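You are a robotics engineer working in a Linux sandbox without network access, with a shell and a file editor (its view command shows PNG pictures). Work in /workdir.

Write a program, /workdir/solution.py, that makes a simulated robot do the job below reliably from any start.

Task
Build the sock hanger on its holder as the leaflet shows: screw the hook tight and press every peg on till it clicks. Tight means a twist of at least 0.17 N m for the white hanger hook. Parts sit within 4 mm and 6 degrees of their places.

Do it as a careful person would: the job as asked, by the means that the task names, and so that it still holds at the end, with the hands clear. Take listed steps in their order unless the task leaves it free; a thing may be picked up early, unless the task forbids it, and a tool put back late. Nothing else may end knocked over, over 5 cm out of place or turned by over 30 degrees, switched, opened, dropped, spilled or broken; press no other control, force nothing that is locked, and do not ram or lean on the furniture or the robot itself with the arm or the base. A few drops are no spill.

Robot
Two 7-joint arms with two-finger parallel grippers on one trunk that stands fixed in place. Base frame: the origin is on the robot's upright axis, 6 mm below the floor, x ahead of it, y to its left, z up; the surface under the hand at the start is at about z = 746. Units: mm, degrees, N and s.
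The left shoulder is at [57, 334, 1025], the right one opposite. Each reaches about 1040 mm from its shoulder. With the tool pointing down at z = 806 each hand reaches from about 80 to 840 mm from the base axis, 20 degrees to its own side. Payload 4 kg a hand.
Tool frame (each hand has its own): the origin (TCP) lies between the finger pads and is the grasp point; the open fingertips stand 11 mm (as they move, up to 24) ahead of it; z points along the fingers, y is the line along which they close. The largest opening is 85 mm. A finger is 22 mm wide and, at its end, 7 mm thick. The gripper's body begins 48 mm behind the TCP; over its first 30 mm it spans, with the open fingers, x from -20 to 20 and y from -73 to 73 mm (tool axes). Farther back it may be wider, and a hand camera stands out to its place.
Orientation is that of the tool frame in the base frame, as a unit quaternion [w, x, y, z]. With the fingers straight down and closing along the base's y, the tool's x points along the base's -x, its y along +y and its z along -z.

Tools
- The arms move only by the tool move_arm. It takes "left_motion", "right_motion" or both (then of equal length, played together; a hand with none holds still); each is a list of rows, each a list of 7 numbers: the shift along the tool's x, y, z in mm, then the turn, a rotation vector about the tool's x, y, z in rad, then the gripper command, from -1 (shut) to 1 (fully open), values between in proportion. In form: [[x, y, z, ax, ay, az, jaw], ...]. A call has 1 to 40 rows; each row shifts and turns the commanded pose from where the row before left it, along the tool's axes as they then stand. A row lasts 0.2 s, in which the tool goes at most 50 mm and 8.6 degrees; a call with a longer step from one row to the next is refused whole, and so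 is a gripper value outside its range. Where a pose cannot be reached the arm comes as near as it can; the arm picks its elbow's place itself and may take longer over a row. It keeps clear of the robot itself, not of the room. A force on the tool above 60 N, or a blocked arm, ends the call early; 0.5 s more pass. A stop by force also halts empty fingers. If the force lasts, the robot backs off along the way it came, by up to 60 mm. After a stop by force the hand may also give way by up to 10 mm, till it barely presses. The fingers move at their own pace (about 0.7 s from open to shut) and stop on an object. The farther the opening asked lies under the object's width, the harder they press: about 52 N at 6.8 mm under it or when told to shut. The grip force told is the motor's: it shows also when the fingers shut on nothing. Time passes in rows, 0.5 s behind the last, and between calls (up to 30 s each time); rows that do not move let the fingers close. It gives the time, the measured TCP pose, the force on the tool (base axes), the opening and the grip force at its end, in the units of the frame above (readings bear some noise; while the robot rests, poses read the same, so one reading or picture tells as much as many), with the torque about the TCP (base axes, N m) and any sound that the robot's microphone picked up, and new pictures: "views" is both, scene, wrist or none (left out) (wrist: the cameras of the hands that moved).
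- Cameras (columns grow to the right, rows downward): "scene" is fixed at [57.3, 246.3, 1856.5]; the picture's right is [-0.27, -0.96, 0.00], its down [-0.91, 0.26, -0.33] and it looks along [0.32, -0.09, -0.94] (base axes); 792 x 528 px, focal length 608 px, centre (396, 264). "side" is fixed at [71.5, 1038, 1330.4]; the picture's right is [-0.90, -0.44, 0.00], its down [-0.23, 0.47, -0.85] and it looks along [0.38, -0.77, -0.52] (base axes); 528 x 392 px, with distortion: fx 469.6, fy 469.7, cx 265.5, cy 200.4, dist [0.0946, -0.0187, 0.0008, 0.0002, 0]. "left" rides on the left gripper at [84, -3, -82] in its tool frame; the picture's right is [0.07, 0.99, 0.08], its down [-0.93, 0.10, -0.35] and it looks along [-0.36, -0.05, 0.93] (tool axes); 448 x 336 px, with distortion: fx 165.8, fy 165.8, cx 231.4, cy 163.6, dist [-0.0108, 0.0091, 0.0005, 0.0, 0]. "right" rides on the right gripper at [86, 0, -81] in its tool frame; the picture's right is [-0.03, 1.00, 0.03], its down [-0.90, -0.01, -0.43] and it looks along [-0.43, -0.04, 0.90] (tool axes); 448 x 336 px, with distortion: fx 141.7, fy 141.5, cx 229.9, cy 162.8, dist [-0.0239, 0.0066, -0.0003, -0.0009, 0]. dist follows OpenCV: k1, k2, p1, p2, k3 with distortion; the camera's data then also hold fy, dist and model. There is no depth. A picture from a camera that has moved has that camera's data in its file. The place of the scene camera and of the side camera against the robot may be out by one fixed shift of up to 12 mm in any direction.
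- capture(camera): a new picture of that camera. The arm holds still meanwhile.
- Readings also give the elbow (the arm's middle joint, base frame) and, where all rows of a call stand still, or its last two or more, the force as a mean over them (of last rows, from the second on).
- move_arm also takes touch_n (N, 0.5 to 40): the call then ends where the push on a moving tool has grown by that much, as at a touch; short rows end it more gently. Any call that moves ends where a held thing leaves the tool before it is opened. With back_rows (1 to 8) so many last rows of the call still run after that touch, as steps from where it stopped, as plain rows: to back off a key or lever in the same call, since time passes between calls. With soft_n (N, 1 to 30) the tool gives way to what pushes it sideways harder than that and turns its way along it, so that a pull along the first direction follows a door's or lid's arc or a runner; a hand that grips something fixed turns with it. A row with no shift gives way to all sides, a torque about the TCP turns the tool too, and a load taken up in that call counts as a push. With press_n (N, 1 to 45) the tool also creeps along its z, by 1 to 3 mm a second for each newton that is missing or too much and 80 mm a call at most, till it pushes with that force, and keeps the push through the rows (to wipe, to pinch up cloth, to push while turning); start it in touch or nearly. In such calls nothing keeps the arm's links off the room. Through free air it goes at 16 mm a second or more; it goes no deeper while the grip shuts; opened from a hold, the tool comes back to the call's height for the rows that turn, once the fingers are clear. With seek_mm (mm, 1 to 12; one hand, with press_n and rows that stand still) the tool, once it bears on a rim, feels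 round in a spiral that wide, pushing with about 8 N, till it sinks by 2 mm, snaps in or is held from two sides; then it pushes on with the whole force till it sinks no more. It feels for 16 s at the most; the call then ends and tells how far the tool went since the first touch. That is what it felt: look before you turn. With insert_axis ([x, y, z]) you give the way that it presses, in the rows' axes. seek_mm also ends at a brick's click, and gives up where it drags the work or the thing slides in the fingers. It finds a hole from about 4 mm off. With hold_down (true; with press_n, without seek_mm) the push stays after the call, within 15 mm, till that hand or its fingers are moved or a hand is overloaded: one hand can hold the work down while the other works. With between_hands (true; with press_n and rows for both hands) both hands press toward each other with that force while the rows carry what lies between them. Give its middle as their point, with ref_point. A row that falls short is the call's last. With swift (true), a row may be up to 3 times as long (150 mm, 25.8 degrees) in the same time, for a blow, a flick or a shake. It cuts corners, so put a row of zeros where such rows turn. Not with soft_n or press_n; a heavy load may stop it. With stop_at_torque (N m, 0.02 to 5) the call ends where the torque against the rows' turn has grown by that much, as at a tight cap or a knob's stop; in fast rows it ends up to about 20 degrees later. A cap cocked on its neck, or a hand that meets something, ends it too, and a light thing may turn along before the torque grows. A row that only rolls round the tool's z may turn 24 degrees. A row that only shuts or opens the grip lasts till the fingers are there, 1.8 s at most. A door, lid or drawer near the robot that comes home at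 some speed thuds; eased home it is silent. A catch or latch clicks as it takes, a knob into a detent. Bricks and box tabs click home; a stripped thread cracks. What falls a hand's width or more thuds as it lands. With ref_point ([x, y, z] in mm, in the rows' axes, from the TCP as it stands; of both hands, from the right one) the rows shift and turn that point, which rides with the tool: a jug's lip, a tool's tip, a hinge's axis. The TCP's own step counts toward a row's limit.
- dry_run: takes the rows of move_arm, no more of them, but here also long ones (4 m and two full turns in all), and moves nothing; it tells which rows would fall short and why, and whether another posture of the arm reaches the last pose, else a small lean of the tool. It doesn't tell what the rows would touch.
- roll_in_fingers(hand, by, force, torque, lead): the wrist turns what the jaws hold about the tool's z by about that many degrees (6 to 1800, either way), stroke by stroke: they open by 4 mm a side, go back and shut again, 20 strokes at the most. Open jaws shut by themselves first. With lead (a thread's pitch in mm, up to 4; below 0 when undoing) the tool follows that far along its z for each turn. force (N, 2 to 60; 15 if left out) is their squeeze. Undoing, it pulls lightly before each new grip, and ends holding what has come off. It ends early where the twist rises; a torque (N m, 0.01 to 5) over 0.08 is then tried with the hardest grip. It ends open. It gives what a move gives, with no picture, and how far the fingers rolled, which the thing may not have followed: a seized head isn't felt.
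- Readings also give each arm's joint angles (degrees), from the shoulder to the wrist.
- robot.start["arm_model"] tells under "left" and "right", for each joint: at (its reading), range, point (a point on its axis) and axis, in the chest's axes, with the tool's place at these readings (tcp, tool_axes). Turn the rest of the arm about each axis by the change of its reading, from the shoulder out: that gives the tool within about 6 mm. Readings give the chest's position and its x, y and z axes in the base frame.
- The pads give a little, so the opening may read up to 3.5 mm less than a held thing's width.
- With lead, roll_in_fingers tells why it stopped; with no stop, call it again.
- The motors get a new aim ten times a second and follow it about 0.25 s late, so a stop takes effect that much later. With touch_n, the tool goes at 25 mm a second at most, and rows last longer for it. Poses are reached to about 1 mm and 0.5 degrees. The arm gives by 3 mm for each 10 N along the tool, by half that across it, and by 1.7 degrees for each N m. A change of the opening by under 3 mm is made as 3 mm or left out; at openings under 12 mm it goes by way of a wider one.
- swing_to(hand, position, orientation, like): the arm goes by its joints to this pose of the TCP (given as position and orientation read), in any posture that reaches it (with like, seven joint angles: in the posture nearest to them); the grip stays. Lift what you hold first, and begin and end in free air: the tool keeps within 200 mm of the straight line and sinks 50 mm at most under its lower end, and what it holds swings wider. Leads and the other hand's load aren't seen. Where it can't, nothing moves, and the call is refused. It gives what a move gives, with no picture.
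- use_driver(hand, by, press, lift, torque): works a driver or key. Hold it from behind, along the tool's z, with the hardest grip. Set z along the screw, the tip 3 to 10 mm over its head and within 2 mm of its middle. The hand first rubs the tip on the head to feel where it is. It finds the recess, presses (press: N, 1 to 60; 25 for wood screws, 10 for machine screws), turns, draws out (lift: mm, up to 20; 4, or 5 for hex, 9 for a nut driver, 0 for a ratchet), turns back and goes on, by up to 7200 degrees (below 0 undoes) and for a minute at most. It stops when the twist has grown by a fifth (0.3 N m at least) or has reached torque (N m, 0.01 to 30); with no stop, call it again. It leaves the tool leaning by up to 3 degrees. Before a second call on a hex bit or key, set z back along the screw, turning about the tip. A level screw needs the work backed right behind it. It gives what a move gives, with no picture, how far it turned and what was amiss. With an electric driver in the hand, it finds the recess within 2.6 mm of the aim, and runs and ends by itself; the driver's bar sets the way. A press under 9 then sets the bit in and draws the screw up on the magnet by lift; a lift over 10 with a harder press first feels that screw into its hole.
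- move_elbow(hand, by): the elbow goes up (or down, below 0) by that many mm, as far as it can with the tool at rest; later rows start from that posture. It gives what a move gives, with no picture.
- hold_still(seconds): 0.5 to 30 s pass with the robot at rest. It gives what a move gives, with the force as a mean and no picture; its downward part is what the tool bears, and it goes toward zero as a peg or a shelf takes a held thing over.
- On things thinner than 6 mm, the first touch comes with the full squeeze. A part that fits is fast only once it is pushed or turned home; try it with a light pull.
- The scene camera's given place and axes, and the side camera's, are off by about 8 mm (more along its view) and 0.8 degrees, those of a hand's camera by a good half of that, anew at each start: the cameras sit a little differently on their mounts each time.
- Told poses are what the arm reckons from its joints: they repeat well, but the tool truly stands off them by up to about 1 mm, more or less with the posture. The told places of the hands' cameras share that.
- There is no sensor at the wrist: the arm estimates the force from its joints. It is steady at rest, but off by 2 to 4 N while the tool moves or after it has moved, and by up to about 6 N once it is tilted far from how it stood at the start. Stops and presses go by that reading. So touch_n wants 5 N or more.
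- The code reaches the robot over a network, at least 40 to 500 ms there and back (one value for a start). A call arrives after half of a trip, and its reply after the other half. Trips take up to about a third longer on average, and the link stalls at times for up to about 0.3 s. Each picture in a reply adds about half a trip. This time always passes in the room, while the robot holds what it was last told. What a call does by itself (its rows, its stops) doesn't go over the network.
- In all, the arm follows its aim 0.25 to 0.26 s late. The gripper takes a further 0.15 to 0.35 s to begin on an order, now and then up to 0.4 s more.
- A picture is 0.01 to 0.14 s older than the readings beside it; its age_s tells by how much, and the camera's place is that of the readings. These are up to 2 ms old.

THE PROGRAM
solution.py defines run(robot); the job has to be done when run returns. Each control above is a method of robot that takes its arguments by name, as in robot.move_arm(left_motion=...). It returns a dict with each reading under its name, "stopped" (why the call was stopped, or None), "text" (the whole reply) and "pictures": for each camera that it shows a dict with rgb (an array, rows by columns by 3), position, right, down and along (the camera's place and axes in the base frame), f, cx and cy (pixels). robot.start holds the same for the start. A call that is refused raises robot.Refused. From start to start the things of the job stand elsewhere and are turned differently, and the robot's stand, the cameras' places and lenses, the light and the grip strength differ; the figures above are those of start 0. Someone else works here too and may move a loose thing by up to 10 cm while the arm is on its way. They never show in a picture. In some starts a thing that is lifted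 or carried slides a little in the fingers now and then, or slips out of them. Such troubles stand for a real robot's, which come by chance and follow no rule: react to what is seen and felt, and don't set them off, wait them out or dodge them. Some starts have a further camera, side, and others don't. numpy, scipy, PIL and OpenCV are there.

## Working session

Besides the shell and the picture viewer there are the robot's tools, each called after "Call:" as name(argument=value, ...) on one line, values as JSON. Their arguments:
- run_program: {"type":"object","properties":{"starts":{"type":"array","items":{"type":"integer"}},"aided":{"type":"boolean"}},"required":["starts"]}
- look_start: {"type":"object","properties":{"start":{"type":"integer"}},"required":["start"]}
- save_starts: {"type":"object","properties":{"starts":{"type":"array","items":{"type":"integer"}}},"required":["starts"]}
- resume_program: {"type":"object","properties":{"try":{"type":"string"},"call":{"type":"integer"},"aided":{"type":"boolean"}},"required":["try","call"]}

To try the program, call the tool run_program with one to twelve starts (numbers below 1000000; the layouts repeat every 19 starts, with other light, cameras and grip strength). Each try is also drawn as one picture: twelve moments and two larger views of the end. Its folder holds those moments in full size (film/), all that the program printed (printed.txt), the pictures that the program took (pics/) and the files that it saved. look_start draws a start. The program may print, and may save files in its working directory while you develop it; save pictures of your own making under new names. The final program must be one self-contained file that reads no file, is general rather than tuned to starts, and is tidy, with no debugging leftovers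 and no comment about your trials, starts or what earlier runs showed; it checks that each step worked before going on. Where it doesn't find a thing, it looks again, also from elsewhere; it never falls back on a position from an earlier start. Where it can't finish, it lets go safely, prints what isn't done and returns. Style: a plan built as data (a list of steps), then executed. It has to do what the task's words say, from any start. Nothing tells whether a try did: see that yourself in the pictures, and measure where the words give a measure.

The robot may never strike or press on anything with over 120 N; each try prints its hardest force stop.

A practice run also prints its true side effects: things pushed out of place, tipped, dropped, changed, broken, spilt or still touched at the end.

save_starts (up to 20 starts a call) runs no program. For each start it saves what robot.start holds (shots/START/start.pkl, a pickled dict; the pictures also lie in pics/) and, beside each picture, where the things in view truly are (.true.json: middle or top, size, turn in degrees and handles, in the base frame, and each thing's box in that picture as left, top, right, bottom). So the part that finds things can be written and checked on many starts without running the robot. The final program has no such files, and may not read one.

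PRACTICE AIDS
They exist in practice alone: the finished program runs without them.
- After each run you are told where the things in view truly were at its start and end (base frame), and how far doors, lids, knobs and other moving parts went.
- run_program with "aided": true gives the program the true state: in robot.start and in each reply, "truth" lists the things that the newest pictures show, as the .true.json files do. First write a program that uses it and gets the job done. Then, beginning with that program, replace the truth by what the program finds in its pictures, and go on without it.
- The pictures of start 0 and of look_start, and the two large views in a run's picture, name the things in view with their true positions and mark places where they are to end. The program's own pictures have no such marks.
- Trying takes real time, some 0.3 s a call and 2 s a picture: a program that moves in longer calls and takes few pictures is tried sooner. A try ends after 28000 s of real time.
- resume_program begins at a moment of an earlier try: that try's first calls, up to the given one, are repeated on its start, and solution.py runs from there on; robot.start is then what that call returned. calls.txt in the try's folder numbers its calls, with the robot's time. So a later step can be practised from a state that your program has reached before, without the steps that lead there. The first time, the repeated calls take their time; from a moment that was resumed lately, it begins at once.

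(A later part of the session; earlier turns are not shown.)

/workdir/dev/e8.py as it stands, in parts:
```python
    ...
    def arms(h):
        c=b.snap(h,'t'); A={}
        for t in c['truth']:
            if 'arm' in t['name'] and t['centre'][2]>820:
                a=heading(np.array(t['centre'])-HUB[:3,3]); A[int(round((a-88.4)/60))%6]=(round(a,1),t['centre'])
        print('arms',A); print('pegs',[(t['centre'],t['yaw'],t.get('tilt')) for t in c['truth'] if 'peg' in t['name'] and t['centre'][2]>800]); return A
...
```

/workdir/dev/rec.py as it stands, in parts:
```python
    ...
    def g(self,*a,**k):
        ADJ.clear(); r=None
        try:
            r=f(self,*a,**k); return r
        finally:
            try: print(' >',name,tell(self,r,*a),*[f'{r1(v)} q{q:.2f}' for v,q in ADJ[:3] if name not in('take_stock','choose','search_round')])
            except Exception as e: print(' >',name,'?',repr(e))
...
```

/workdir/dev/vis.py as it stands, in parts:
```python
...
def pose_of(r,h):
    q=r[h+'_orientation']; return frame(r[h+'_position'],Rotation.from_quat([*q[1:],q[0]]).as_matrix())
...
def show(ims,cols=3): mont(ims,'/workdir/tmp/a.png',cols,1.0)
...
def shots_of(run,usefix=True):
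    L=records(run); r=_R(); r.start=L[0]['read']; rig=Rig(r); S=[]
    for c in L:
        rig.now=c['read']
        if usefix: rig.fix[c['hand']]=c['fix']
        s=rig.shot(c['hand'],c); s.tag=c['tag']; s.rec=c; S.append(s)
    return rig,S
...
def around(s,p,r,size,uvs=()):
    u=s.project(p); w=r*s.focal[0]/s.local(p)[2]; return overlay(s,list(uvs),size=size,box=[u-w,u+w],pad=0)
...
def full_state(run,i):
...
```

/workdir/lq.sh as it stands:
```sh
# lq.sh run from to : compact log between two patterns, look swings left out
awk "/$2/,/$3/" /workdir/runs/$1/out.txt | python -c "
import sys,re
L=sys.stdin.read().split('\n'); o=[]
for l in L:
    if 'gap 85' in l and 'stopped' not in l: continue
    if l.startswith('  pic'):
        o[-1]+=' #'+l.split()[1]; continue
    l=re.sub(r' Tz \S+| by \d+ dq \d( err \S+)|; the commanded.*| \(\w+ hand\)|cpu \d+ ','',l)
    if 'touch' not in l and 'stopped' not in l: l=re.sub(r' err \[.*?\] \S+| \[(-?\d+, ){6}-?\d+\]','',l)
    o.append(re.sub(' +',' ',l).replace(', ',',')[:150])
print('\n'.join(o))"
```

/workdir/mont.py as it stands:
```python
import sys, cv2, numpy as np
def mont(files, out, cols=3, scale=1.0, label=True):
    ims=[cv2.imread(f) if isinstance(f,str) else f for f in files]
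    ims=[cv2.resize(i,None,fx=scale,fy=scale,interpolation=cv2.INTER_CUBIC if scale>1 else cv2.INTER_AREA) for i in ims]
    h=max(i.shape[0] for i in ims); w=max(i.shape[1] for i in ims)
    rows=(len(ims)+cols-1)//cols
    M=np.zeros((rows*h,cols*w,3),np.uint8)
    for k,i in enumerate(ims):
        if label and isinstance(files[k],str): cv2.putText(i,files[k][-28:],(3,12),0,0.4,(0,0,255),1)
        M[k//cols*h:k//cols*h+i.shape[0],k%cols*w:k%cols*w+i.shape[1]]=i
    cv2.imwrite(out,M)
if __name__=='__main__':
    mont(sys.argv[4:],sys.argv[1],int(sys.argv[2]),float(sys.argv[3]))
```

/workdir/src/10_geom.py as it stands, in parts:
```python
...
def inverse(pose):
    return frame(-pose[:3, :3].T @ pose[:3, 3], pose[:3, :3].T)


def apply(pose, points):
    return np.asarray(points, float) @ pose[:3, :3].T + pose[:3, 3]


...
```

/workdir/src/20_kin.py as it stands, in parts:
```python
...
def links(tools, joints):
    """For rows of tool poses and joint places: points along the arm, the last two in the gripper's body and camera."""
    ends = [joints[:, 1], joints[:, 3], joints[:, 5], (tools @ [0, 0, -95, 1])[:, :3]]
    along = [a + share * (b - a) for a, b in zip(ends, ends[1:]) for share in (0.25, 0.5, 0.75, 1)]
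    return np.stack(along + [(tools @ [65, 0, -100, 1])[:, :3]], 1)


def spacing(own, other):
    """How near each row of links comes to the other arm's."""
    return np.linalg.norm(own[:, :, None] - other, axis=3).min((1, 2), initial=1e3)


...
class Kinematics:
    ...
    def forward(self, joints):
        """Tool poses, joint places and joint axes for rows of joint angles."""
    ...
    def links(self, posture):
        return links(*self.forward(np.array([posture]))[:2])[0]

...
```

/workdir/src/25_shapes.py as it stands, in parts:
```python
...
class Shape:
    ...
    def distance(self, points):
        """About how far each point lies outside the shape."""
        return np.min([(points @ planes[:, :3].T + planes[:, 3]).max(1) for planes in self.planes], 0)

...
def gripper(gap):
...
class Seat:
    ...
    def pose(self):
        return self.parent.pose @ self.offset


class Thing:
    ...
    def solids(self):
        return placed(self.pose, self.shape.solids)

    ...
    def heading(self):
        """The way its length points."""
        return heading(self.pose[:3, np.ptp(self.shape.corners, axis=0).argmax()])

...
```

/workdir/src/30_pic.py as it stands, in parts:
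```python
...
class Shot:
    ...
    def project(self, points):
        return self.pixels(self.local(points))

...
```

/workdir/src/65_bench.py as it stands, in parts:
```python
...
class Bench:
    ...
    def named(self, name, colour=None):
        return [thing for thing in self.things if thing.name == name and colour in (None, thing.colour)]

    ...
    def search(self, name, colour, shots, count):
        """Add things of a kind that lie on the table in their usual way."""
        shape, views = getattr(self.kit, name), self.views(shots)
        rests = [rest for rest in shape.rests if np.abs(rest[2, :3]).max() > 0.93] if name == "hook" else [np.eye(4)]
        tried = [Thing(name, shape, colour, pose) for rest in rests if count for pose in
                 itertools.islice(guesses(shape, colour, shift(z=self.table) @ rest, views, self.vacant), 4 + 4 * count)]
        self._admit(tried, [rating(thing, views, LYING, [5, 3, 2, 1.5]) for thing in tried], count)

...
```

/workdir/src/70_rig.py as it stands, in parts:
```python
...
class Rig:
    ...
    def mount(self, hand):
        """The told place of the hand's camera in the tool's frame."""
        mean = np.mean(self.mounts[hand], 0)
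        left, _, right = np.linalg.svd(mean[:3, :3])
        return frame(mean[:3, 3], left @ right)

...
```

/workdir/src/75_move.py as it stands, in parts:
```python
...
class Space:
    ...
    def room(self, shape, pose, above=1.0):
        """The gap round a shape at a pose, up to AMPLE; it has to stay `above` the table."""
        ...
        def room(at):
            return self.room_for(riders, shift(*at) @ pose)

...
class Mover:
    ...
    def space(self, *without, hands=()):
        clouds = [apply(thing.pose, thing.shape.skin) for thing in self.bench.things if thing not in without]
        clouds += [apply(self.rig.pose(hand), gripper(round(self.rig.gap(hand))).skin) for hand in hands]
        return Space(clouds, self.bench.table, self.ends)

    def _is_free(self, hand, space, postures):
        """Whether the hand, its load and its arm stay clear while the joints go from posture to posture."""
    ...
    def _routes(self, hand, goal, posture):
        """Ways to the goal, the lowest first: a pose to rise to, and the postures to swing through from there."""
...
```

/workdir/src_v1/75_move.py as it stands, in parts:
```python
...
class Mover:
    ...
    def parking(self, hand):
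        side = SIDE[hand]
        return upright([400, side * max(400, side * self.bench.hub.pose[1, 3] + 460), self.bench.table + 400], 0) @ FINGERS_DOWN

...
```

```bash
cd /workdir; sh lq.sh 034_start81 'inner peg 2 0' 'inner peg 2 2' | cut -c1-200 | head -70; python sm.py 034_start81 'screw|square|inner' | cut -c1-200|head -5
```

```text
STEP press on inner peg 2 0 call 354
 > choose right at [457.3,-373.0,782.9] to [353.5,-25.7,853.5] arm tilt 0 w 19
 922 move r [ 343 -116 908] F[0.0,2.2,-1.7] gap 29.9 
 923 move r [ 343 -116 943] F[-0.4,-0.1,-1.7] gap 29.9 
 923-936 swing r [ 459 -373 880] gap 29.9  #55
 > confirm true[1.1,-1.4,0.1] 1 t0 [0.1,-0.1,-0.0,-0.3,0.1,-0.9] q0.76
 939 move r [ 459 -373 835] err [0.3,0.2,0.0] 0.3 F[0.5,1.7,-0.2] gap 29.9 touch_n=9 
 941 move r [ 459 -373 835] F[0.4,1.8,-0.1] gap 19.0 
 946 move r [ 459 -373 935] err [-0.7,0.6,-0.4] 0.3 F[0.4,-1.0,-1.4] gap 19.0 touch_n=10 
 946-956 swing r [ 355 -23 1139] gap 19.0 
 957 move r [355 -23 964] F[0.3,-0.5,-1.3] gap 19.0 
 960 move r [358 -19 888] F[0.3,1.5,0.0] gap 19.0 
 961 move r [355 -23 878] F[0.9,0.8,-1.5] gap 19.0  #56
 > sight_load true[-5.7,1.1,-6.7] 0 t1 [0.1,-0.8,0.0,0.1,-0.3,-0.0] q0.57
 > sight skew -0.5 true[-0.4,1.1,-1.6] -0 t0 [-0.5,0.6,-0.2] q0.98
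 963 move r [355 -22 859] err [0.8,0.2,19.1] 0.3 F[0.4,1.3,-0.2] gap 19.0 touch_n=6 stopped in row 4: the force on 
 964 move r [356 -22 883] F[1.0,0.8,-2.1] gap 19.0 
 966 move r [354 -21 859] err [-1.2,0.0,19.1] 0.4 F[-0.7,1.0,0.2] gap 19.0 touch_n=6 stopped in row 7: the force on 
 967 move r [352 -21 883] F[0.6,0.1,-2.7] gap 19.0 
 971 move r [356 -23 859] err [0.4,-0.5,10.4] 0.5 F[-0.1,0.4,1.2] gap 19.0 touch_n=6 stopped in row 12: the force on
 972 move r [357 -24 874] F[1.4,1.5,-1.0] gap 19.0 
 974 move r [354 -23 859] err [0.9,0.9,7.9] 0.7 F[-0.9,0.9,0.9] gap 19.0 touch_n=6 stopped in row 9: the force on 
 > lower True [0.5,0.1,2.9,-0.5,0.4,0.2]
 975 move r [354 -22 865] F[1.5,2.2,1.6] gap 19.0 
 976 move r [355 -22 864] F[1.3,0.0,4.9] gap 19.0 
 977 move r [356 -22 863] F[-0.1,0.9,7.0] gap 19.0 
 978 move r [355 -22 862] F[-1.6,0.6,8.7] gap 19.0 
 > press 48.0 False [-1.4,0.2,4.8]
 979 move r [353 -22 868] F[2.4,1.7,1.7] gap 19.0 
 980 move r [354 -22 864] F[-1.3,-0.9,-0.5] gap 29.6 
 983 move r [353 -23 908] F[2.3,1.2,-3.2] gap 29.6  #57
 > sight skew -4.7 true[-0.4,0.6,-1.6] -0 t1 [-0.5,0.3,-4.4] q0.89
 > check true[-8.4,8.4,-1.7] 6 t6 [-0.5,0.3,-4.4] q0.89 [0.0,0.0,-0.0,-0.0,0.0,-0.0] q0.00
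Could not press on inner peg 2 yet: the peg is not seen in its seat
 985 move r [354 -23 953] F[0.4,2.7,-1.0] gap 29.6 
STEP press on inner peg 2 1 call 382 #58 #59 #60 #61
 > search_round [360.0,-15.2,811.7] [] peg true[-2.6,1.0,0.8] 5 t6 False #62 #63
 > sight skew -0.9 true[0.3,-0.9,-1.6] -0 t0 [-0.8,0.3,-0.1] q0.99
 > sight skew -0.8 true[1.3,0.2,-1.6] 0 t0 [0.4,1.4,-1.0] q0.95
 > sight skew -0.3 true[-0.5,-1.3,-1.6] -1 t0 [-0.1,0.2,-1.2] q0.98
 > sight skew -0.5 true[-0.7,-0.8,-1.6] 0 t0 [1.0,-0.2,0.6] q0.98
 > sight skew -4.6 true[0.5,0.3,-1.6] 0 t1 [-0.9,-0.9,-0.6] q0.95
 > sight skew -1.2 true[0.7,-0.0,-1.6] -0 t0 [-0.7,0.4,-0.3] q0.92
 > hold right at [365.6,-27.1,837.6] to [413.7,-68.4,827.2] hub tilt 12 w 8
 1047 move r [ 416 -71 1036] F[1.6,1.8,-1.3] gap 19.0 
 1047-1054 swing r [380 -39 971] gap 19.0 
 1056 move r [380 -39 901] F[0.9,1.6,0.9] gap 19.0  #64
 > sight skew -4.6 true[-0.5,0.4,-1.6] 0 t1 [-1.0,0.2,-0.4] q0.99
 1059 move r [379 -38 856] err [-0.6,0.1,-0.1] 0.4 F[0.4,-0.8,2.0] gap 19.0 touch_n=9 
 1061 move r [378 -38 856] F[1.5,0.4,2.3] gap 8.2 
 1064 move r [376 -42 856] err [0.6,0.5,1.3] 0.4 F[1.2,-0.1,3.3] gap 8.2 touch_n=12 
 1066 move r [376 -42 858] F[0.4,0.5,0.9] gap 18.7 
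 1068 move r [377 -42 902] F[1.2,1.4,-3.4] gap 18.7  #65 #66
 > sight skew -0.2 true[0.3,-0.8,-1.6] -1 t0 [-0.1,0.4,0.7] q0.98
 > sight skew 0.1 true[0.7,0.1,-1.6] 0 t0 [0.3,0.9,1.4] q0.96
 > sight skew 1.6 true[-0.8,-1.7,-1.6] -0 t0 [0.1,0.3,1.8] q0.98
 > sight skew 0.9 true[-0.8,0.0,-1.6] -0 t0 [0.5,-0.0,1.6] q0.96
 > sight skew -0.4 true[-0.5,0.5,-1.6] 0 t0 [0.3,0.2,-0.2] q0.97
 > sight skew -0.9 true[0.8,-0.6,-1.6] 0 t0 [0.2,0.1,0.2] q0.93
 > choose left at [359.5,-24.6,809.1] to [499.8,159.9,825.0] holder tilt 20 w 17
 1096 move l [ 400 401 1146] F[1.5,1.0,-0.2] gap 28.6 
 1100-1108 swing l [345 -42 919] gap 28.6 
 1111 move l [361 -26 873] err [-0.5,-0.3,0.4] 0.4 F[-1.3,1.3,-0.5] gap 28.6 touch_n=11 
 1113 move l [360 -26 874] F[2.9,-1.2,1.8] gap 11.2 
 1115 move l [369 -10 931] err [-6.9,-16.1,-48.7] 0.6 F[1.8,-1.0,-0.8] gap 11.2 touch_n=11 stopped in row 4: the force on t
 1116 move l [362 -26 882] F[-0.8,-0.3,1.5] gap 27.9 
 1119 move l [369 -10 931] F[-1.0,2.1,0.3] gap 27.9 
Could not press on inner peg 2 yet: the peg did not come out
 1121 move l [369 -10 976] F[0.2,1.5,-0.7] gap 27.9 
STEP press on inner peg 2 2 call 423
== 034_start81
screw hook tight 0 404s 13/-0.02 7/0.01 18/0.00 1/0.23 1/0.37 0/0.24 1/0.72 0/0.69
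square hanger for inne 44s | -2.9 -2.7 -3.1 -3.0 -2.8 -2.7 HOLD l24 |GRIP -3.3 | -0.6 -0.2 0.8 -0.6 -0.4 -0.4
inner 1 0 50s r0w19 -0.9 T1.5 snap[-2 1 18] 0.9
inner 2 0 63s r0w19 -0.5 T2.9 upto[-2 1 9] -4.7 !! the peg is not seen in its seat
```

```bash
cd /workdir; sh lq.sh 034_start94 'arm 4 0' 'arm 4 2' | cut -c1-200 | head -50; grep 'swing r' runs/034_start94/out.txt | tail -3
```

```text
STEP fit arm 4 0 call 88
 > choose left at [384.5,331.2,741.9] to [479.1,-14.8,823.8] hub tilt 0 w 8
 226 move l [428 -1 896] F[-0.4,0.1,-0.5] gap 19.1 
 227 move l [428 0 931] F[-0.3,-0.2,-1.6] gap 19.1 
 227-234 swing l [381 307 804] gap 19.1  #33
 > confirm true[0.5,-0.8,0.1] 1 t0 [-0.4,-0.7,0.0,-0.3,-0.0,-0.3] q0.89 [-0.0,0.0,0.0,-0.1,-0.0,0.0] q0.63
 237 move l [381 306 759] err [-0.2,-0.0,-0.6] 0.4 F[0.1,0.0,-1.2] gap 19.1 touch_n=9 
 238 move l [381 306 758] F[0.1,0.0,-1.2] gap 8.3 
 241 move l [381 306 809] err [0.3,0.2,0.7] 0.1 F[-0.1,-0.2,-0.4] gap 8.3 touch_n=10 
 242 move l [382 306 844] F[-0.1,-0.5,-1.0] gap 8.3 
 242-246 swing l [482 26 901] gap 8.3 
 247 move l [482 26 881] F[0.0,-1.0,-1.7] gap 8.3  #34
 > sight_load true[0.1,-0.2,-3.2] -0 t3 [0.2,0.2,-0.0,0.0,1.5,0.0] q0.92
 > sight [0.0,0.0,0.0] q0.99
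 251 move l [482 26 846] err [-0.4,0.2,9.1] 0.3 F[-0.5,0.1,-0.8] gap 8.3 touch_n=6 stopped in row 16: the force on 
 268 move l [481 26 855] F[-1.4,0.2,7.1] gap 8.3 press_n=10 seek_mm=4 
 269 move l [484 25 857] F[0.1,1.1,2.4] gap 8.3 
 270 move l [483 25 856] F[-0.1,1.1,0.9] gap 8.3 
 > lower False [-0.4,-0.5,3.4,-0.1,-0.4,-1.2]
 272 move l [482 26 881] F[-0.4,0.2,-2.1] gap 8.3 
 273 move l [482 26 881] F[-0.2,-0.2,-1.3] gap 8.3  #35 #36 #37
 > sight_load ? AttributeError("'NoneType' object has no attribute 'tool'")
Could not fit arm 4 yet: no free way for the right hand
 300 move l [482 26 931] err [-0.0,-0.9,-0.5] 0.4 F[-1.2,-0.3,-1.5] gap 8.3 touch_n=14 
Could not fit arm 4 yet: no free way for the right hand
 303 move l [482 26 980] err [0.0,0.7,0.3] 0.0 F[-0.8,-0.9,-1.4] gap 8.3 touch_n=14 
Could not fit arm 4 yet: no free way for the right hand
 306 move l [ 482 26 1030] err [0.2,0.5,0.4] 0.0 F[-0.3,0.5,-1.9] gap 8.3 touch_n=14 
Could not fit arm 4 yet: no free way for the right hand
 308 move l [ 482 27 1061] err [-0.5,0.5,0.2] 0.0 F[-0.2,-1.1,-1.0] gap 8.3 touch_n=14 
Could not fit arm 4 yet: no free way for the right hand
 308 move l [ 481 27 1061] err [0.0,0.0,-0.2] 0.1 F[-0.3,-1.1,-1.0] gap 8.3 touch_n=14 
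Could not fit arm 4 yet: no free way for the right hand
 309 move l [ 481 27 1061] err [0.0,0.0,-0.0] 0.0 F[-0.3,-1.1,-1.0] gap 8.3 touch_n=14 
Could not fit arm 4 yet: no free way for the right hand
 310 move l [ 481 27 1061] err [0.0,0.0,-0.0] 0.0 F[-0.3,-1.1,-1.0] gap 8.3 touch_n=14 
Could not fit arm 4 yet: no free way for the right hand
 311 move l [ 481 27 1061] err [0.0,0.0,-0.0] 0.0 F[-0.3,-1.0,-1.0] gap 8.3 touch_n=14 
 320 move l [481 27 661] err [1.2,-1.6,194.1] 0.2 F[-0.6,0.1,1.3] gap 8.3 touch_n=6 stopped in row 3: the force on t
 322 move l [482 26 855] F[-0.6,-0.7,-0.3] gap 19.1 
 324 move l [482 26 900] F[-0.1,-0.1,-1.7] gap 19.1 
 325 move l [482 26 935] F[-1.0,-1.4,-1.8] gap 19.1 
 325-328 swing l [ 400 434 1146] gap 19.1 
Not done: fit arm 4; fit arm 5; fit arm 6; set the hook on the hub; screw the hook tight; square the hanger for the inner pegs; press on inner peg 1; 

  290-291 swing r [346  54 934] by 0 dq 0 err 0.2 gap 85.0 [85, 32, 0, 117, 74, 58, -143] 
  291-296 swing r [ 354  -12 1074] by 107 dq 2 err 0.5 gap 85.0 [-16, 28, -107, 120, 75, 68, -91] 
  328-335 swing r [ 400 -486 1146] by 131 dq 2 err 0.3 gap 85.0 [-25, 8, 0, 79, 0, 93, 25] 
```

```bash
cd /workdir; sh lq.sh 034_start81 'inner peg 2 2' 'inner peg 2 5' | grep -v '> sight' | cut -c1-170 | head -50; cat > tmp/m6.py <<'E'
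exec(open('/workdir/dev/vis.py').read())
rig,S=shots_of('034_start81')
p=np.array([358,-22,825.])
show([around(S[i],p,70,280) for i in (56,57,58,59,60,61,67,68,69,70)],5)
import re
R=[]
for d in sorted(glob.glob('/workdir/runs/03[234]*')):
    step=''
    for l in open(d+'/out.txt'):
        if l.startswith('STEP'): step=l
        if '> sight_load true' in l and 'peg' in step:
            t=eval(re.search(r'true(\[.*?\])',l)[1]); q=[float(x) for x in re.findall(r' q([\d.]+)',l)]
            if len(q)==1 and np.linalg.norm(t)<20: R.append((np.linalg.norm(t),q[0],d[-2:],t))
R.sort(reverse=True); print(len(R),R[:8]); print(np.percentile([r[1] for r in R],[1,3,10,25,50]))
E
OMP_NUM_THREADS=1 python tmp/m6.py | sed 's/np.float64//g'
```

```text
STEP press on inner peg 2 2 call 423
 1122-1129 swing l [ 400 400 1146] gap 27.9  #67 #68 #69 #70
 > search_round [359.5,-24.6,809.1] [] peg true[-1.4,0.9,0.6] 2 t7 False
 > choose right at [358.2,-29.5,810.3] to [434.8,13.0,853.5] arm tilt 0 w 19
 1173 move r [450 -93 921] F[-0.8,3.9,-1.7] gap 29.9 
 1174 move r [450 -93 956] F[-0.8,5.8,-1.1] gap 29.9 
 1174-1177 swing r [361 -26 942] gap 29.9 
 1178 move r [361 -26 907] F[-0.1,0.8,-0.3] gap 29.9  #71
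 > confirm true[-0.6,0.9,0.6] 1 t7 [0.1,-0.7,0.0,0.3,-0.1,1.1] q0.48
 1181 move r [362 -27 862] err [-0.7,0.1,0.1] 0.2 F[1.0,2.2,1.1] gap 29.9 touch_n=9 
 1183 move r [361 -27 862] F[0.8,2.0,1.3] gap 19.0 
 1184 move r [362 -27 962] err [0.2,-0.3,-87.3] 0.2 F[0.7,1.8,-1.0] gap 19.0 touch_n=10 stopped in row 5: the force on 
 1186 move r [362 -27 862] F[-1.8,0.8,0.3] gap 19.0 
Could not press on inner peg 2 yet: the peg holds fast
 1187 move r [362 -27 863] F[-2.0,0.8,0.1] gap 29.9 
 1189 move r [362 -27 908] F[0.5,1.1,-1.1] gap 29.9 
STEP press on inner peg 2 3 call 448
 1191 move r [362 -27 908] F[-1.7,0.4,-2.7] gap 84.7 
 1191-1204 swing r [325 78 922] gap 84.7  #72
 1204-1209 swing r [245 -35 922] gap 84.7  #73
 1209-1217 swing r [ 204 -180 881] gap 84.7 
 1217-1224 swing r [ 345 -143 957] gap 84.7 
 1225 move r [ 344 -143 922] F[-0.7,2.4,1.3] gap 84.7  #74
 1227 move r [ 344 -143 992] F[-1.2,4.6,-2.8] gap 84.7 
 1227-1230 swing r [444 -95 963] gap 84.7 
 1231 move r [444 -95 928] F[-0.2,5.9,-0.2] gap 84.7  #75
 > search_round [358.9,-29.9,810.3] [] peg true[-1.5,0.7,0.7] 1 t7 False
 > choose left at [357.9,-29.7,810.2] to [353.5,-25.3,853.5] arm tilt 12 w 19
 1236 move l [ 400 401 1146] F[-1.3,1.9,0.4] gap 30.9 
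 1238 move r [444 -95 963] F[-0.6,3.2,-2.1] gap 84.7 
 1238-1245 swing r [ 400 -526 1146] gap 84.7 
 1245-1252 swing l [357 -25 907] gap 30.9  #76
 > confirm true[1.3,0.1,0.7] 0 t7 [-0.3,-2.9,0.0,0.2,0.0,0.4] q0.60
 1256 move l [360 -27 862] err [-0.1,0.1,-0.7] 0.4 F[0.6,1.4,1.2] gap 30.9 touch_n=9 
 1257 move l [360 -27 861] F[0.6,1.0,1.8] gap 19.0 
 1259 move l [360 -27 962] err [1.3,-0.9,-81.4] 0.4 F[3.1,0.1,-2.5] gap 19.0 touch_n=10 stopped in row 6: the force on t
 1261 move l [360 -27 862] F[2.7,0.4,1.2] gap 19.0 
Could not press on inner peg 2 yet: the peg holds fast
 1262 move l [359 -27 862] F[1.2,0.4,0.3] gap 29.9 
 1264 move l [358 -26 908] F[-0.9,0.0,-0.2] gap 29.6 
STEP press on inner peg 2 4 call 472
 1265 move r [ 400 -526 1146] F[0.6,1.6,0.6] gap 84.7 
 1265-1273 swing l [ 400 400 1146] gap 29.6 
 1273-1282 swing r [299 64 957] gap 84.7 
 1284 move r [299 64 922] F[-0.5,1.3,-0.1] gap 84.7  #77
 1284-1287 swing r [269 -45 940] gap 84.7  #78
 1287-1294 swing r [ 251 -169 894] gap 84.7 
 1294-1301 swing r [ 354 -160 975] gap 84.7 
 1302 move r [ 354 -160 905] F[-0.7,3.0,-1.1] gap 84.7  #79
 1304 move r [ 354 -160 975] F[-0.8,5.1,-0.5] gap 84.7 
260 [((8.865100112237876), 0.57, '81', [-5.7, 1.1, -6.7]), ((3.0528675044947495), 0.63, '20', [2.8, -0.2, 1.2]), ((2.4289915602982237), 0.77, '71', [-0.7, -2.1, 1.0]), ((2.249444375840399), 0.59, '20', [2.1, -0.4, -0.7]), ((2.130727575266252), 0.7, '60', [0.9, 0.7, 1.8]), ((2.090454496036687), 0.65, '75', [1.0, 0.9, 1.6]), ((2.0346989949375804), 0.67, '58', [0.7, -1.4, -1.3]), ((2.0074859899884734), 0.79, '54', [1.3, 0.3, 1.5])]
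[0.43 0.48 0.58 0.65 0.73]
```

View /workdir/tmp/a.png

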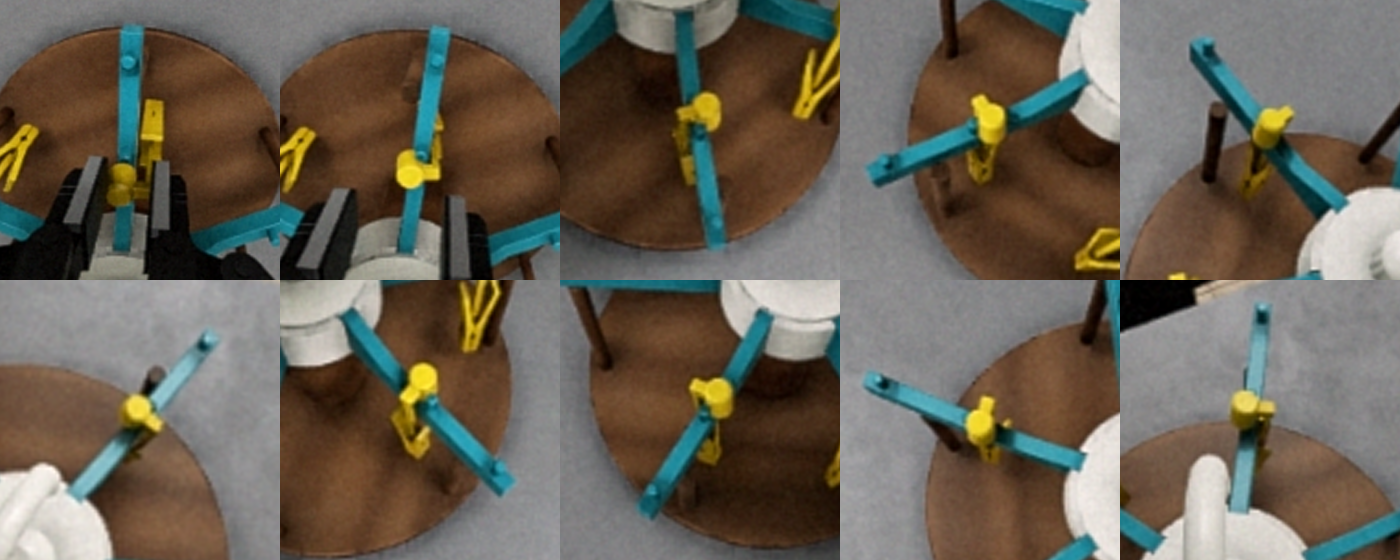

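```bash
cd /workdir; sed -n '/STEP fit arm 4 0/,/Could not/p' runs/034_start94/out.txt | tail -14 | cut -c1-170; cat > tmp/m7.py <<'E'
exec(open('/workdir/dev/vis.py').read())
rig,S,b,m=full_state('034_start94',36)
h='right'; arm=rig.arms[h]; space=m.space(hands=['left']); print(rig.joints(h),rig.joints('left'))
L=rig.arms['left'].links(tuple(rig.joints('left')))
for up,postures in list(m._routes(h,*m.parking[h]))[:16:2]:
    path = np.vstack([np.linspace(a, c, 40) for a, c in zip(postures, postures[1:])])
    poses,joints,_=arm.forward(path); g=spacing(links(poses,joints),L); r=[space.room(gripper(85),p) for p in poses]
    print(up[2,3].round(),postures[0].round(),g[0].round(),g.min().round(),round(r[0]),round(min(r)),m._is_free(h,space,postures))
E
OMP_NUM_THREADS=1 python tmp/m7.py
```

```text
  275 move r [ 400 -486 1146] err [0.1, 0.1, 0.0] 0.1 F[1.8, 1.6, 0.4] Tz -0.13 gap 85.0 
  276 move r [ 400 -486 1181] err [-0.0, 0.2, -0.3] 0.1 F[0.7, 0.9, -0.8] Tz -0.15 gap 85.0 
  276-281 swing r [ 352  -12 1109] by 71 dq 1 err 0.3 gap 85.0 [11, -9, -45, 116, 26, 35, -45] 
  282 move r [ 353  -12 1004] err [-0.1, 1.0, -0.8] 0.5 F[0.4, 0.9, -1.5] Tz -0.11 gap 85.0 
  pic 36 look
  284 move r [ 353  -12 1073] err [-0.1, -0.2, 1.0] 0.3 F[3.3, 1.5, -0.7] Tz 0.01 gap 85.0 
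  284-289 swing r [346  54 969] by 79 dq 1 err 0.3 gap 85.0 [85, 28, 0, 115, 71, 60, -136] 
  290 move r [346  54 934] err [0.0, 0.2, -0.3] 0.4 F[3.1, 3.4, -1.3] Tz -0.52 gap 85.0 
  pic 37 look
  290-291 swing r [346  54 934] by 0 dq 0 err 0.2 gap 85.0 [85, 32, 0, 117, 74, 58, -143] 
  291-296 swing r [ 354  -12 1074] by 107 dq 2 err 0.5 gap 85.0 [-16, 28, -107, 120, 75, 68, -91] 
  298 move r [ 353  -12 1004] err [-0.5, 0.2, 0.4] 0.4 F[2.2, 2.4, -0.7] Tz -0.1 gap 85.0 
 > sight_load ? AttributeError("'NoneType' object has no attribute 'tool'")
Could not fit arm 4 yet: no free way for the right hand
[ 10.9   6.6 -57.1 129.9  75.2  32.  -97.8] [34.4 37.4 -2.8 85.2  2.9 57.5 55.5]
1003.0 [ 11.   7. -57. 130.  75.  32. -98.] 154.0 120.0 25 -2 False
1003.0 [ 11.   7. -57. 130.  75.  32. -98.] 154.0 118.0 25 -4 False
1038.0 [-18.  15. -94. 125.  72.  46. -91.] 147.0 122.0 23 2 False
1073.0 [ -4.  -8. -60. 121.  30.  28. -50.] 134.0 127.0 24 1 False
1108.0 [ 11.  -9. -45. 116.  25.  34. -44.] 127.0 124.0 25 20 True
1178.0 [ 24. -10. -32. 105.  20.  47. -36.] 134.0 134.0 25 25 True
1003.0 [ 11.   7. -57. 130.  75.  32. -98.] 154.0 124.0 25 -4 False
1003.0 [ 11.   7. -57. 130.  75.  32. -98.] 154.0 124.0 25 -4 False
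```

```bash
cd /workdir; for d in runs/033* runs/034*; do echo -n "${d: -2}: "; grep '> twist' $d/out.txt | tail -9 | awk '{printf "%s/%s ",$3,$4}'; sed -n '/STEP square the hanger for the inner/,/STEP press/p' $d/out.txt | grep -m1 'sight skew' | awk '{printf "| %s",$4}'; echo; done; sh lq.sh 034_start93 'hook on the hub 0' 'screw the' | grep -v 'swing\| move ' | cut -c1-220; python sm.py 034_start89 'inner peg 6|arm [345]' | cut -c1-330
```

```text
58: 32/0.02 36/-0.01 36/0.02 36/0.04 36/-0.06 36/0.07 26/0.30 2/0.77 0/0.67 | -3.0
61: 29/0.15 2/0.27 1/0.24 1/0.32 0/0.26 1/0.27 0/0.20 1/0.42 0/0.57 | -2.6
66: 
67: 1/0.17 2/0.18 1/0.20 1/0.21 1/0.20 2/0.21 1/0.18 1/0.30 0/0.49 | -2.2
68: 
69: 1/0.20 1/0.28 0/0.22 1/0.16 2/0.24 1/0.29 1/0.28 0/0.32 0/0.29 | -2.0
70: 36/0.02 36/0.00 36/-0.07 36/0.01 35/0.02 36/0.06 21/0.23 1/0.55 0/0.52 | -1.9
71: 36/-0.05 36/0.02 36/-0.05 36/-0.03 36/0.04 29/0.10 5/0.22 1/0.47 0/0.57 | -1.2
74: 36/0.17 2/0.23 1/0.24 1/0.22 1/0.26 1/0.30 1/0.25 1/0.29 1/0.31 | -1.6
75: 36/0.05 36/0.07 36/0.01 36/0.00 36/-0.02 36/0.02 33/0.21 1/0.39 0/0.61 | -2.4
76: 2/0.24 1/0.25 1/0.24 1/0.24 1/0.24 1/0.25 1/0.25 1/0.43 0/0.45 | -1.7
77: 36/0.01 36/0.12 2/-0.07 36/0.02 36/-0.02 34/-0.11 10/0.07 16/0.38 0/0.46 | -4.5
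78: 1/0.20 2/0.24 1/0.25 1/0.24 1/0.23 1/0.25 1/0.21 1/0.46 0/0.41 | -2.1
81: 36/-0.03 18/0.00 36/0.04 35/0.21 1/0.23 1/0.37 0/0.24 1/0.72 0/0.69 | -2.9
84: 36/0.02 36/0.11 36/0.00 36/0.04 35/0.19 1/0.24 1/0.12 1/0.55 0/0.57 | -1.9
88: 36/0.01 36/-0.08 36/0.00 36/-0.13 35/0.15 2/0.16 2/0.18 1/0.48 0/0.50 | -2.1
89: 36/0.02 36/0.05 36/0.03 36/0.02 36/0.06 36/0.06 19/0.18 1/0.51 0/0.52 | -2.5
90: 36/-0.01 36/0.04 36/0.08 36/0.01 36/0.08 25/0.05 12/0.23 1/0.52 0/0.56 | -1.7
91: 36/0.04 36/0.00 36/0.07 36/0.03 21/0.09 0/0.19 0/0.27 0/0.57 0/0.48 | -1.4
92: 36/0.02 36/0.03 34/-0.08 36/0.01 36/0.09 36/0.06 7/0.06 16/0.29 0/0.62 | -1.8
93: 0/0.25 1/0.29 1/0.26 1/0.46 1/0.28 1/0.32 1/0.28 1/0.29 1/0.33 | -1.8
94: 
STEP set the hook on the hub 0 call 138
 > choose left at [330.2,-95.6,779.6] to [451.5,59.8,871.6] hub tilt 84 w 8
 > confirm true[0.7,-0.0,0.2] 178 t94 [1.3,-1.0,0.1,-0.5,-0.1,-0.0] q0.96
 > sight_load true[0.0,-0.7,0.3] -179 t0 [1.2,-0.7,0.0,-0.0,0.1,0.2] q0.47
 > sight [0.9,0.3,-1.1] q0.83
 > lower True [0.0,0.2,0.0,0.0,-0.1,0.1]
 > check true[0.0,-0.2,-0.2] -179 t0 [0.1,0.4,0.9,-0.2,0.1,0.1] q0.76
Could not set the hook on the hub yet: the hook is not seen in its seat
STEP set the hook on the hub 1 call 156 #45 #46 #47 #48
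 > search_round [451.9,60.2,837.4] [] hook true[0.2,-0.3,-0.0] -180 t0 True
STEP screw the hook tight 0 call 170

== 034_start89
fit arm 3 0 28s r0w7 !! the right hand was stopped: stopped (right hand): the held 
fit arm 3 1 81s L L L L L L L L r0w7 T0.9
fit arm 4 0 17s l24w7 !! the arm or a thing near it is not where it was seen
fit arm 4 1 106s L L L L l24w7 L L T-0.7
fit arm 5 0 32s l12w7 !! the left hand was stopped: stopped (left hand): the held th
fit arm 5 1 142s L L L L l90w17SPOT L L L r0w7 T0.0
inner 6 0 128s l0w19 -0.5 F6.4 L L -0.9 F6.7 -2.1 F7.5 !! the peg does not go in F17.7[-1.6 0.6 17.7 0.1 -0.0 0.1]
inner 6 1 234s L L L l0w17SPOT T-1.8 L L L L r82w17SPOT L L L l12w19 !! the left hand was stopped: stopped (left hand): the held th
inner 6 2 215s L L L L L L L L L L L L L L L L l90w17SPOT L L L r12w19 -1.5 T1.2 snap[-4 2 28] -0.3
```

```bash
cd /workdir; sh lq.sh 034_start89 'inner peg 6 0' 'inner peg 6 1' | grep -v 'swing r\|move r' | cut -c1-190 | awk '!/move l/ || /err/' | sed 's/touch_n=6 stopped.*//' ; sh lq.sh 034_start89 'inner peg 6 1' 'square the hanger for the outer' | grep  '>\|Could' | cut -c1-170
```

```text
STEP press on inner peg 6 0 call 611
 > choose left at [471.9,367.6,791.3] to [562.5,-64.6,860.8] arm tilt 0 w 19
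 1437-1440 swing l [473 367 888] gap 30.4  #99
 > confirm true[1.3,-0.5,0.7] -1 t0 [1.0,-1.3,-0.0,-0.2,-0.0,-2.0] q0.82
 1443 move l [472 368 843] err [-0.1,0.4,-0.2] 0.3 F[-1.9,-0.9,-0.3] gap 30.4 touch_n=9 
 1449 move l [472 368 943] err [0.2,-0.3,0.8] 0.3 F[-0.5,-0.2,-2.4] gap 18.9 touch_n=10 
 1449-1453 swing l [564 -61 971] gap 18.9 
 > sight_load true[0.6,-0.2,0.7] -1 t1 [0.3,0.4,-0.0,-0.1,1.2,0.1] q0.73
 > sight skew -0.5 true[-0.1,0.2,-1.3] -0 t0 [0.2,-0.4,0.1] q1.00
 1459 move l [564 -62 866] err [0.6,-0.2,11.1] 0.2 F[-1.3,0.2,0.6] gap 18.9 
 1462 move l [563 -61 866] err [0.1,0.4,11.1] 0.3 F[-0.6,-0.5,-1.1] gap 18.9 
 1466 move l [566 -62 866] err [-0.3,-0.3,12.4] 0.3 F[-1.3,-0.6,-0.8] gap 18.9 
 1469 move l [563 -63 866] err [0.6,0.3,11.4] 0.3 F[-1.4,-0.8,-0.4] gap 18.9 
 1472 move l [566 -61 866] err [-0.9,-0.7,11.3] 0.1 F[-1.4,-0.6,-0.3] gap 18.9 
 1475 move l [565 -63 866] err [-0.5,0.4,11.9] 0.1 F[-1.9,-0.6,-0.2] gap 18.9 
 1478 move l [564 -60 866] err [0.5,-0.1,11.4] 0.4 F[-0.7,-0.1,0.8] gap 18.9 
 > lower False [0.3,-1.5,6.4,0.1,0.3,0.2]
 > sight_load true[-0.3,-0.2,-0.4] -0 t1 [0.1,0.2,-0.0,-0.1,0.5,0.1] q0.68 [0.7,0.0,-0.9,-0.0,-0.5,0.0] q0.90 [-0.1,0.0,0.3,-0.2,0.8,0.1] q0.71
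 > sight skew -0.9 true[0.3,-0.1,-1.3] 0 t0 [0.3,-0.3,-0.4] q1.00
 1500 move l [565 -61 866] err [0.1,-0.4,11.8] 0.3 F[-1.8,-1.2,0.7] gap 18.9 
 1502 move l [564 -61 866] err [0.4,0.1,11.4] 0.3 F[-1.8,-1.2,-0.9] gap 18.9 
 1506 move l [567 -62 866] err [0.0,-0.1,13.2] 0.4 F[-2.0,-1.6,-0.1] gap 18.9 
 1508 move l [564 -62 866] err [0.6,0.2,12.1] 0.3 F[-1.3,-0.5,0.7] gap 18.9 
 1512 move l [567 -60 866] err [-0.8,-0.4,11.9] 0.6 F[-1.9,-0.5,-0.1] gap 18.9 
 1515 move l [565 -63 866] err [0.0,-0.4,13.3] 0.3 F[-1.0,-0.3,0.4] gap 18.9 
 1518 move l [565 -60 866] err [-0.2,-0.2,11.7] 0.4 F[-1.7,-0.8,-1.7] gap 18.9 
 > lower False [1.0,-1.2,6.7,-0.1,0.1,-0.3]
 > sight_load true[0.1,0.2,-0.4] -1 t0 [0.0,-0.1,0.0,-0.0,0.1,0.1] q0.85
 > sight skew -2.1 true[0.6,0.6,-1.3] -1 t0 [0.2,-0.3,-1.1] q1.00
 1522 move l [566 -60 866] err [0.6,0.1,12.2] 0.4 F[-0.9,-0.7,0.6] gap 18.9 
 1525 move l [564 -59 866] err [0.5,-0.2,11.1] 0.5 F[-1.1,-0.2,-1.2] gap 18.9 
 1528 move l [567 -60 866] err [-0.5,0.0,13.3] 0.4 F[-1.5,0.0,-0.2] gap 18.9 
 1531 move l [565 -61 866] err [0.2,0.0,12.3] 0.4 F[-1.2,0.5,0.2] gap 18.9 
 1534 move l [567 -59 866] err [0.4,-0.2,13.4] 0.5 F[-1.2,-0.9,-0.7] gap 18.9 
 1538 move l [566 -61 866] err [-0.8,0.2,11.9] 0.4 F[-0.6,-0.7,-0.2] gap 18.9 
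 1541 move l [566 -58 866] err [0.1,-0.6,12.5] 0.3 F[-1.5,-1.5,-1.0] gap 18.9 
 > lower False [0.5,-0.9,7.5,0.2,-0.2,-0.1]
Could not press on inner peg 6 yet: the peg does not go in
 1547 move l [564 -61 985] err [-0.7,-0.2,-0.1] 0.2 F[-0.6,0.1,-3.0] gap 18.9 touch_n=14 
 1547-1550 swing l [472 369 942] gap 18.9 
 1560 move l [472 369 837] err [1.0,1.2,22.7] 0.1 F[-2.4,-1.9,1.3] gap 18.9 
 > lower False [-1.6,0.6,17.7,0.1,-0.0,0.1]
STEP press on inner peg 6 1 call 678

 > search_round [472.1,370.1,809.0] [] peg true[-0.2,-0.8,-0.0] 9 t39 False
 > choose left at [465.6,346.5,797.8] to [473.2,113.9,816.8] holder tilt 0 w 17
 > lower True [1.2,-0.1,-1.8,0.1,-0.1,-0.3]
 > search_round [492.3,130.8,781.9] [] peg true[-0.1,-0.4,0.4] 0 t85 False
 > choose right at [487.6,126.9,755.9] to [569.6,162.6,1028.6] holder tilt 82 w 17
 > choose left at [574.7,160.1,988.4] to [563.7,-62.4,860.8] arm tilt 12 w 19
 > confirm true[-1.3,0.3,0.6] -1 t3 [0.8,0.2,-0.0,0.4,0.0,0.4] q0.92
Could not press on inner peg 6 yet: the left hand was stopped: stopped: the held thing left the tool
 > search_round [589.0,15.3,837.5] [('peg','pink',1)] arm true[0.1,-0.7,-1.3] 1 t0 True #120 #121 #122 #123
 > take_stock [('peg','pink',1)] #124 #125 #126 #127
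 > take_stock [('peg','pink',1)] #128 #129 #130 #131
 > search_round [406.1,160.0,758.0] [] peg true[0.0,-0.7,0.5] -0 t90 False
 > choose left at [402.8,163.5,758.7] to [568.9,-160.0,1028.6] holder tilt 90 w 17
 > choose right at [574.5,-159.9,988.0] to [563.7,-62.4,860.8] arm tilt 12 w 19
 > confirm true[0.3,0.5,0.0] 1 t1 [0.2,0.4,-0.0,0.1,0.0,-0.7] q0.90
 > sight_load true[0.3,0.0,-0.6] 1 t0 [-0.3,-0.0,0.0,-0.0,1.0,-0.0] q0.94
 > sight skew -1.5 true[0.5,0.6,-1.3] -0 t0 [0.3,-0.5,0.6] q1.00
 > lower True [0.3,-0.2,1.2,-0.1,0.1,0.2]
 > press 48.0 True [4.1,3.2,20.3]
 > sight skew -0.3 true[0.1,-0.1,-1.3] -0 t0 [0.2,-0.7,-0.4] q1.00
 > check true[1.0,0.1,-0.7] 1 t0 [0.2,-0.7,-0.4] q1.00
```

```bash
cd /workdir; cat > tmp/m8.py <<'E'
exec(open('/workdir/dev/vis.py').read())
rig,S,b,m=full_state('034_start89',101)
h=b.named('hook')[0]; print([t for t in S[101].rec['truth'] if 'hook' in t['name']],heading(h.pose[:3,0]),h.pose[:3,3])
tool=S[100].tool; tool[2,3]=866+11.2
loc=apply(inverse(tool)@h.pose,h.shape.skin); g=gripper(19); d=g.distance(loc); print(d.min(),loc[np.argsort(d)[:3]])
for z in (-60,-66,-72,-78,-82): k=loc[loc[:,2]<z]; print(z,k[np.hypot(*k[:,:2].T).argmin()] if len(k) else None)
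show([around(S[i],np.array([600,-80,945.]),70,600,[S[i].project(apply(h.pose,h.shape.core)),S[i].project(apply(pose_of(S[i].rec['read'],'left'),np.vstack(g.solids[6:7]+g.solids[-1:])))]) for i in (101,102)],2)
E
OMP_NUM_THREADS=1 python tmp/m8.py
```

```text
[{'name': 'white hanger hook', 'centre': [644.0, -101.0, 907.0], 'size': [68.0, 68.0, 103.0], 'yaw': -119.0, 'tilt': 0, 'foot_top_z': [855.0, 958.0]}] 55.60197205052578 [ 644.52 -101.01  855.69]
26.274840834198386 [[-81.27 -27.42 -59.77]
 [-81.48 -24.22 -62.11]
 [-81.75 -22.57 -67.96]]
-60 [-82.9  -16.11 -73.83]
-66 [-82.9  -16.11 -73.83]
-72 [-82.9  -16.11 -73.83]
-78 [-85.55  -9.51 -78.91]
-82 None
```

View /workdir/tmp/a.png

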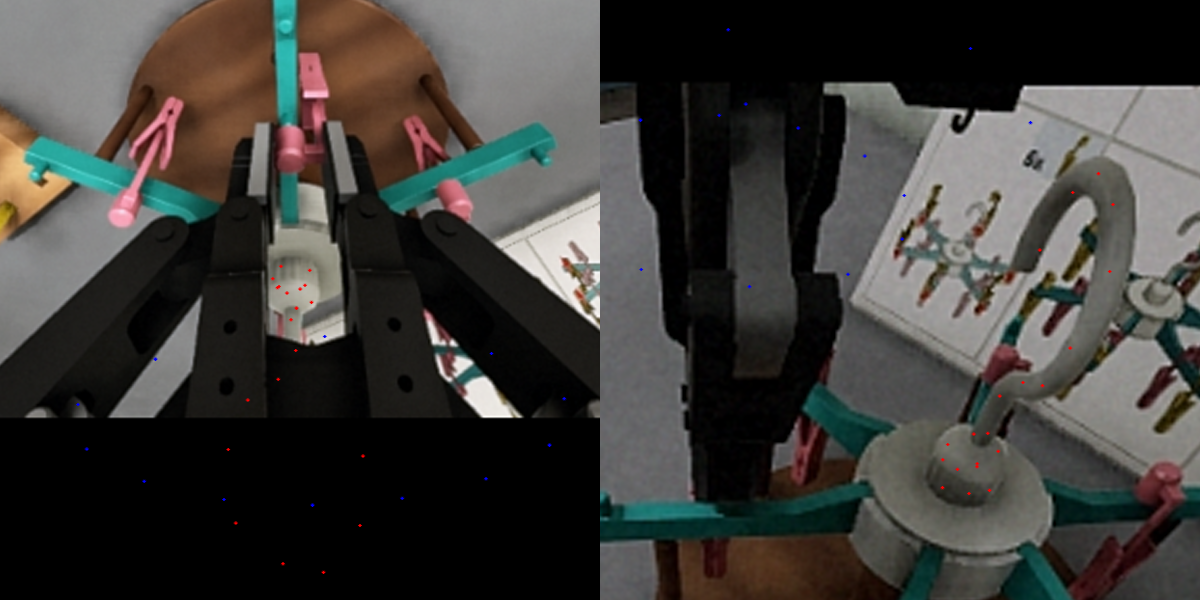

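```bash
cd /workdir; cat > tmp/m8.py <<'E'
exec(open('/workdir/dev/vis.py').read())
rig,S=shots_of('034_start89'); g=gripper(19); ims=[]
for i in (102,103):
    s=S[i]; s.rgb=255*(np.clip(s.rgb,0,255)/255)**.55; T=pose_of(s.rec['read'],'left'); print(T[:3,3],apply(inverse(T),s.pose[:3,3]))
    m=cv2.resize(np.clip(s.rgb,0,255).astype(np.uint8)[...,::-1],None,fx=1.7,fy=1.7,interpolation=cv2.INTER_CUBIC)
    for so in g.solids[6:8]+g.solids[-1:]:
        u=(s.project(apply(T,so))*1.7).astype(np.int32); cv2.polylines(m,[cv2.convexHull(u)],True,(0,0,255),1)
    ims.append(m)
show(ims,2); print(rig.mount('left')[:3,3],rig.mount('right')[:3,3])
E
OMP_NUM_THREADS=1 python tmp/m8.py
```

```text
[564.3 -60.6 885.5] [  15.21 -154.1  -124.43]
[564.4 -60.6 885.5] [  93.89 -134.75 -240.7 ]
[ 83.27   2.34 -81.59] [ 81.09  -0.8  -81.43]
```

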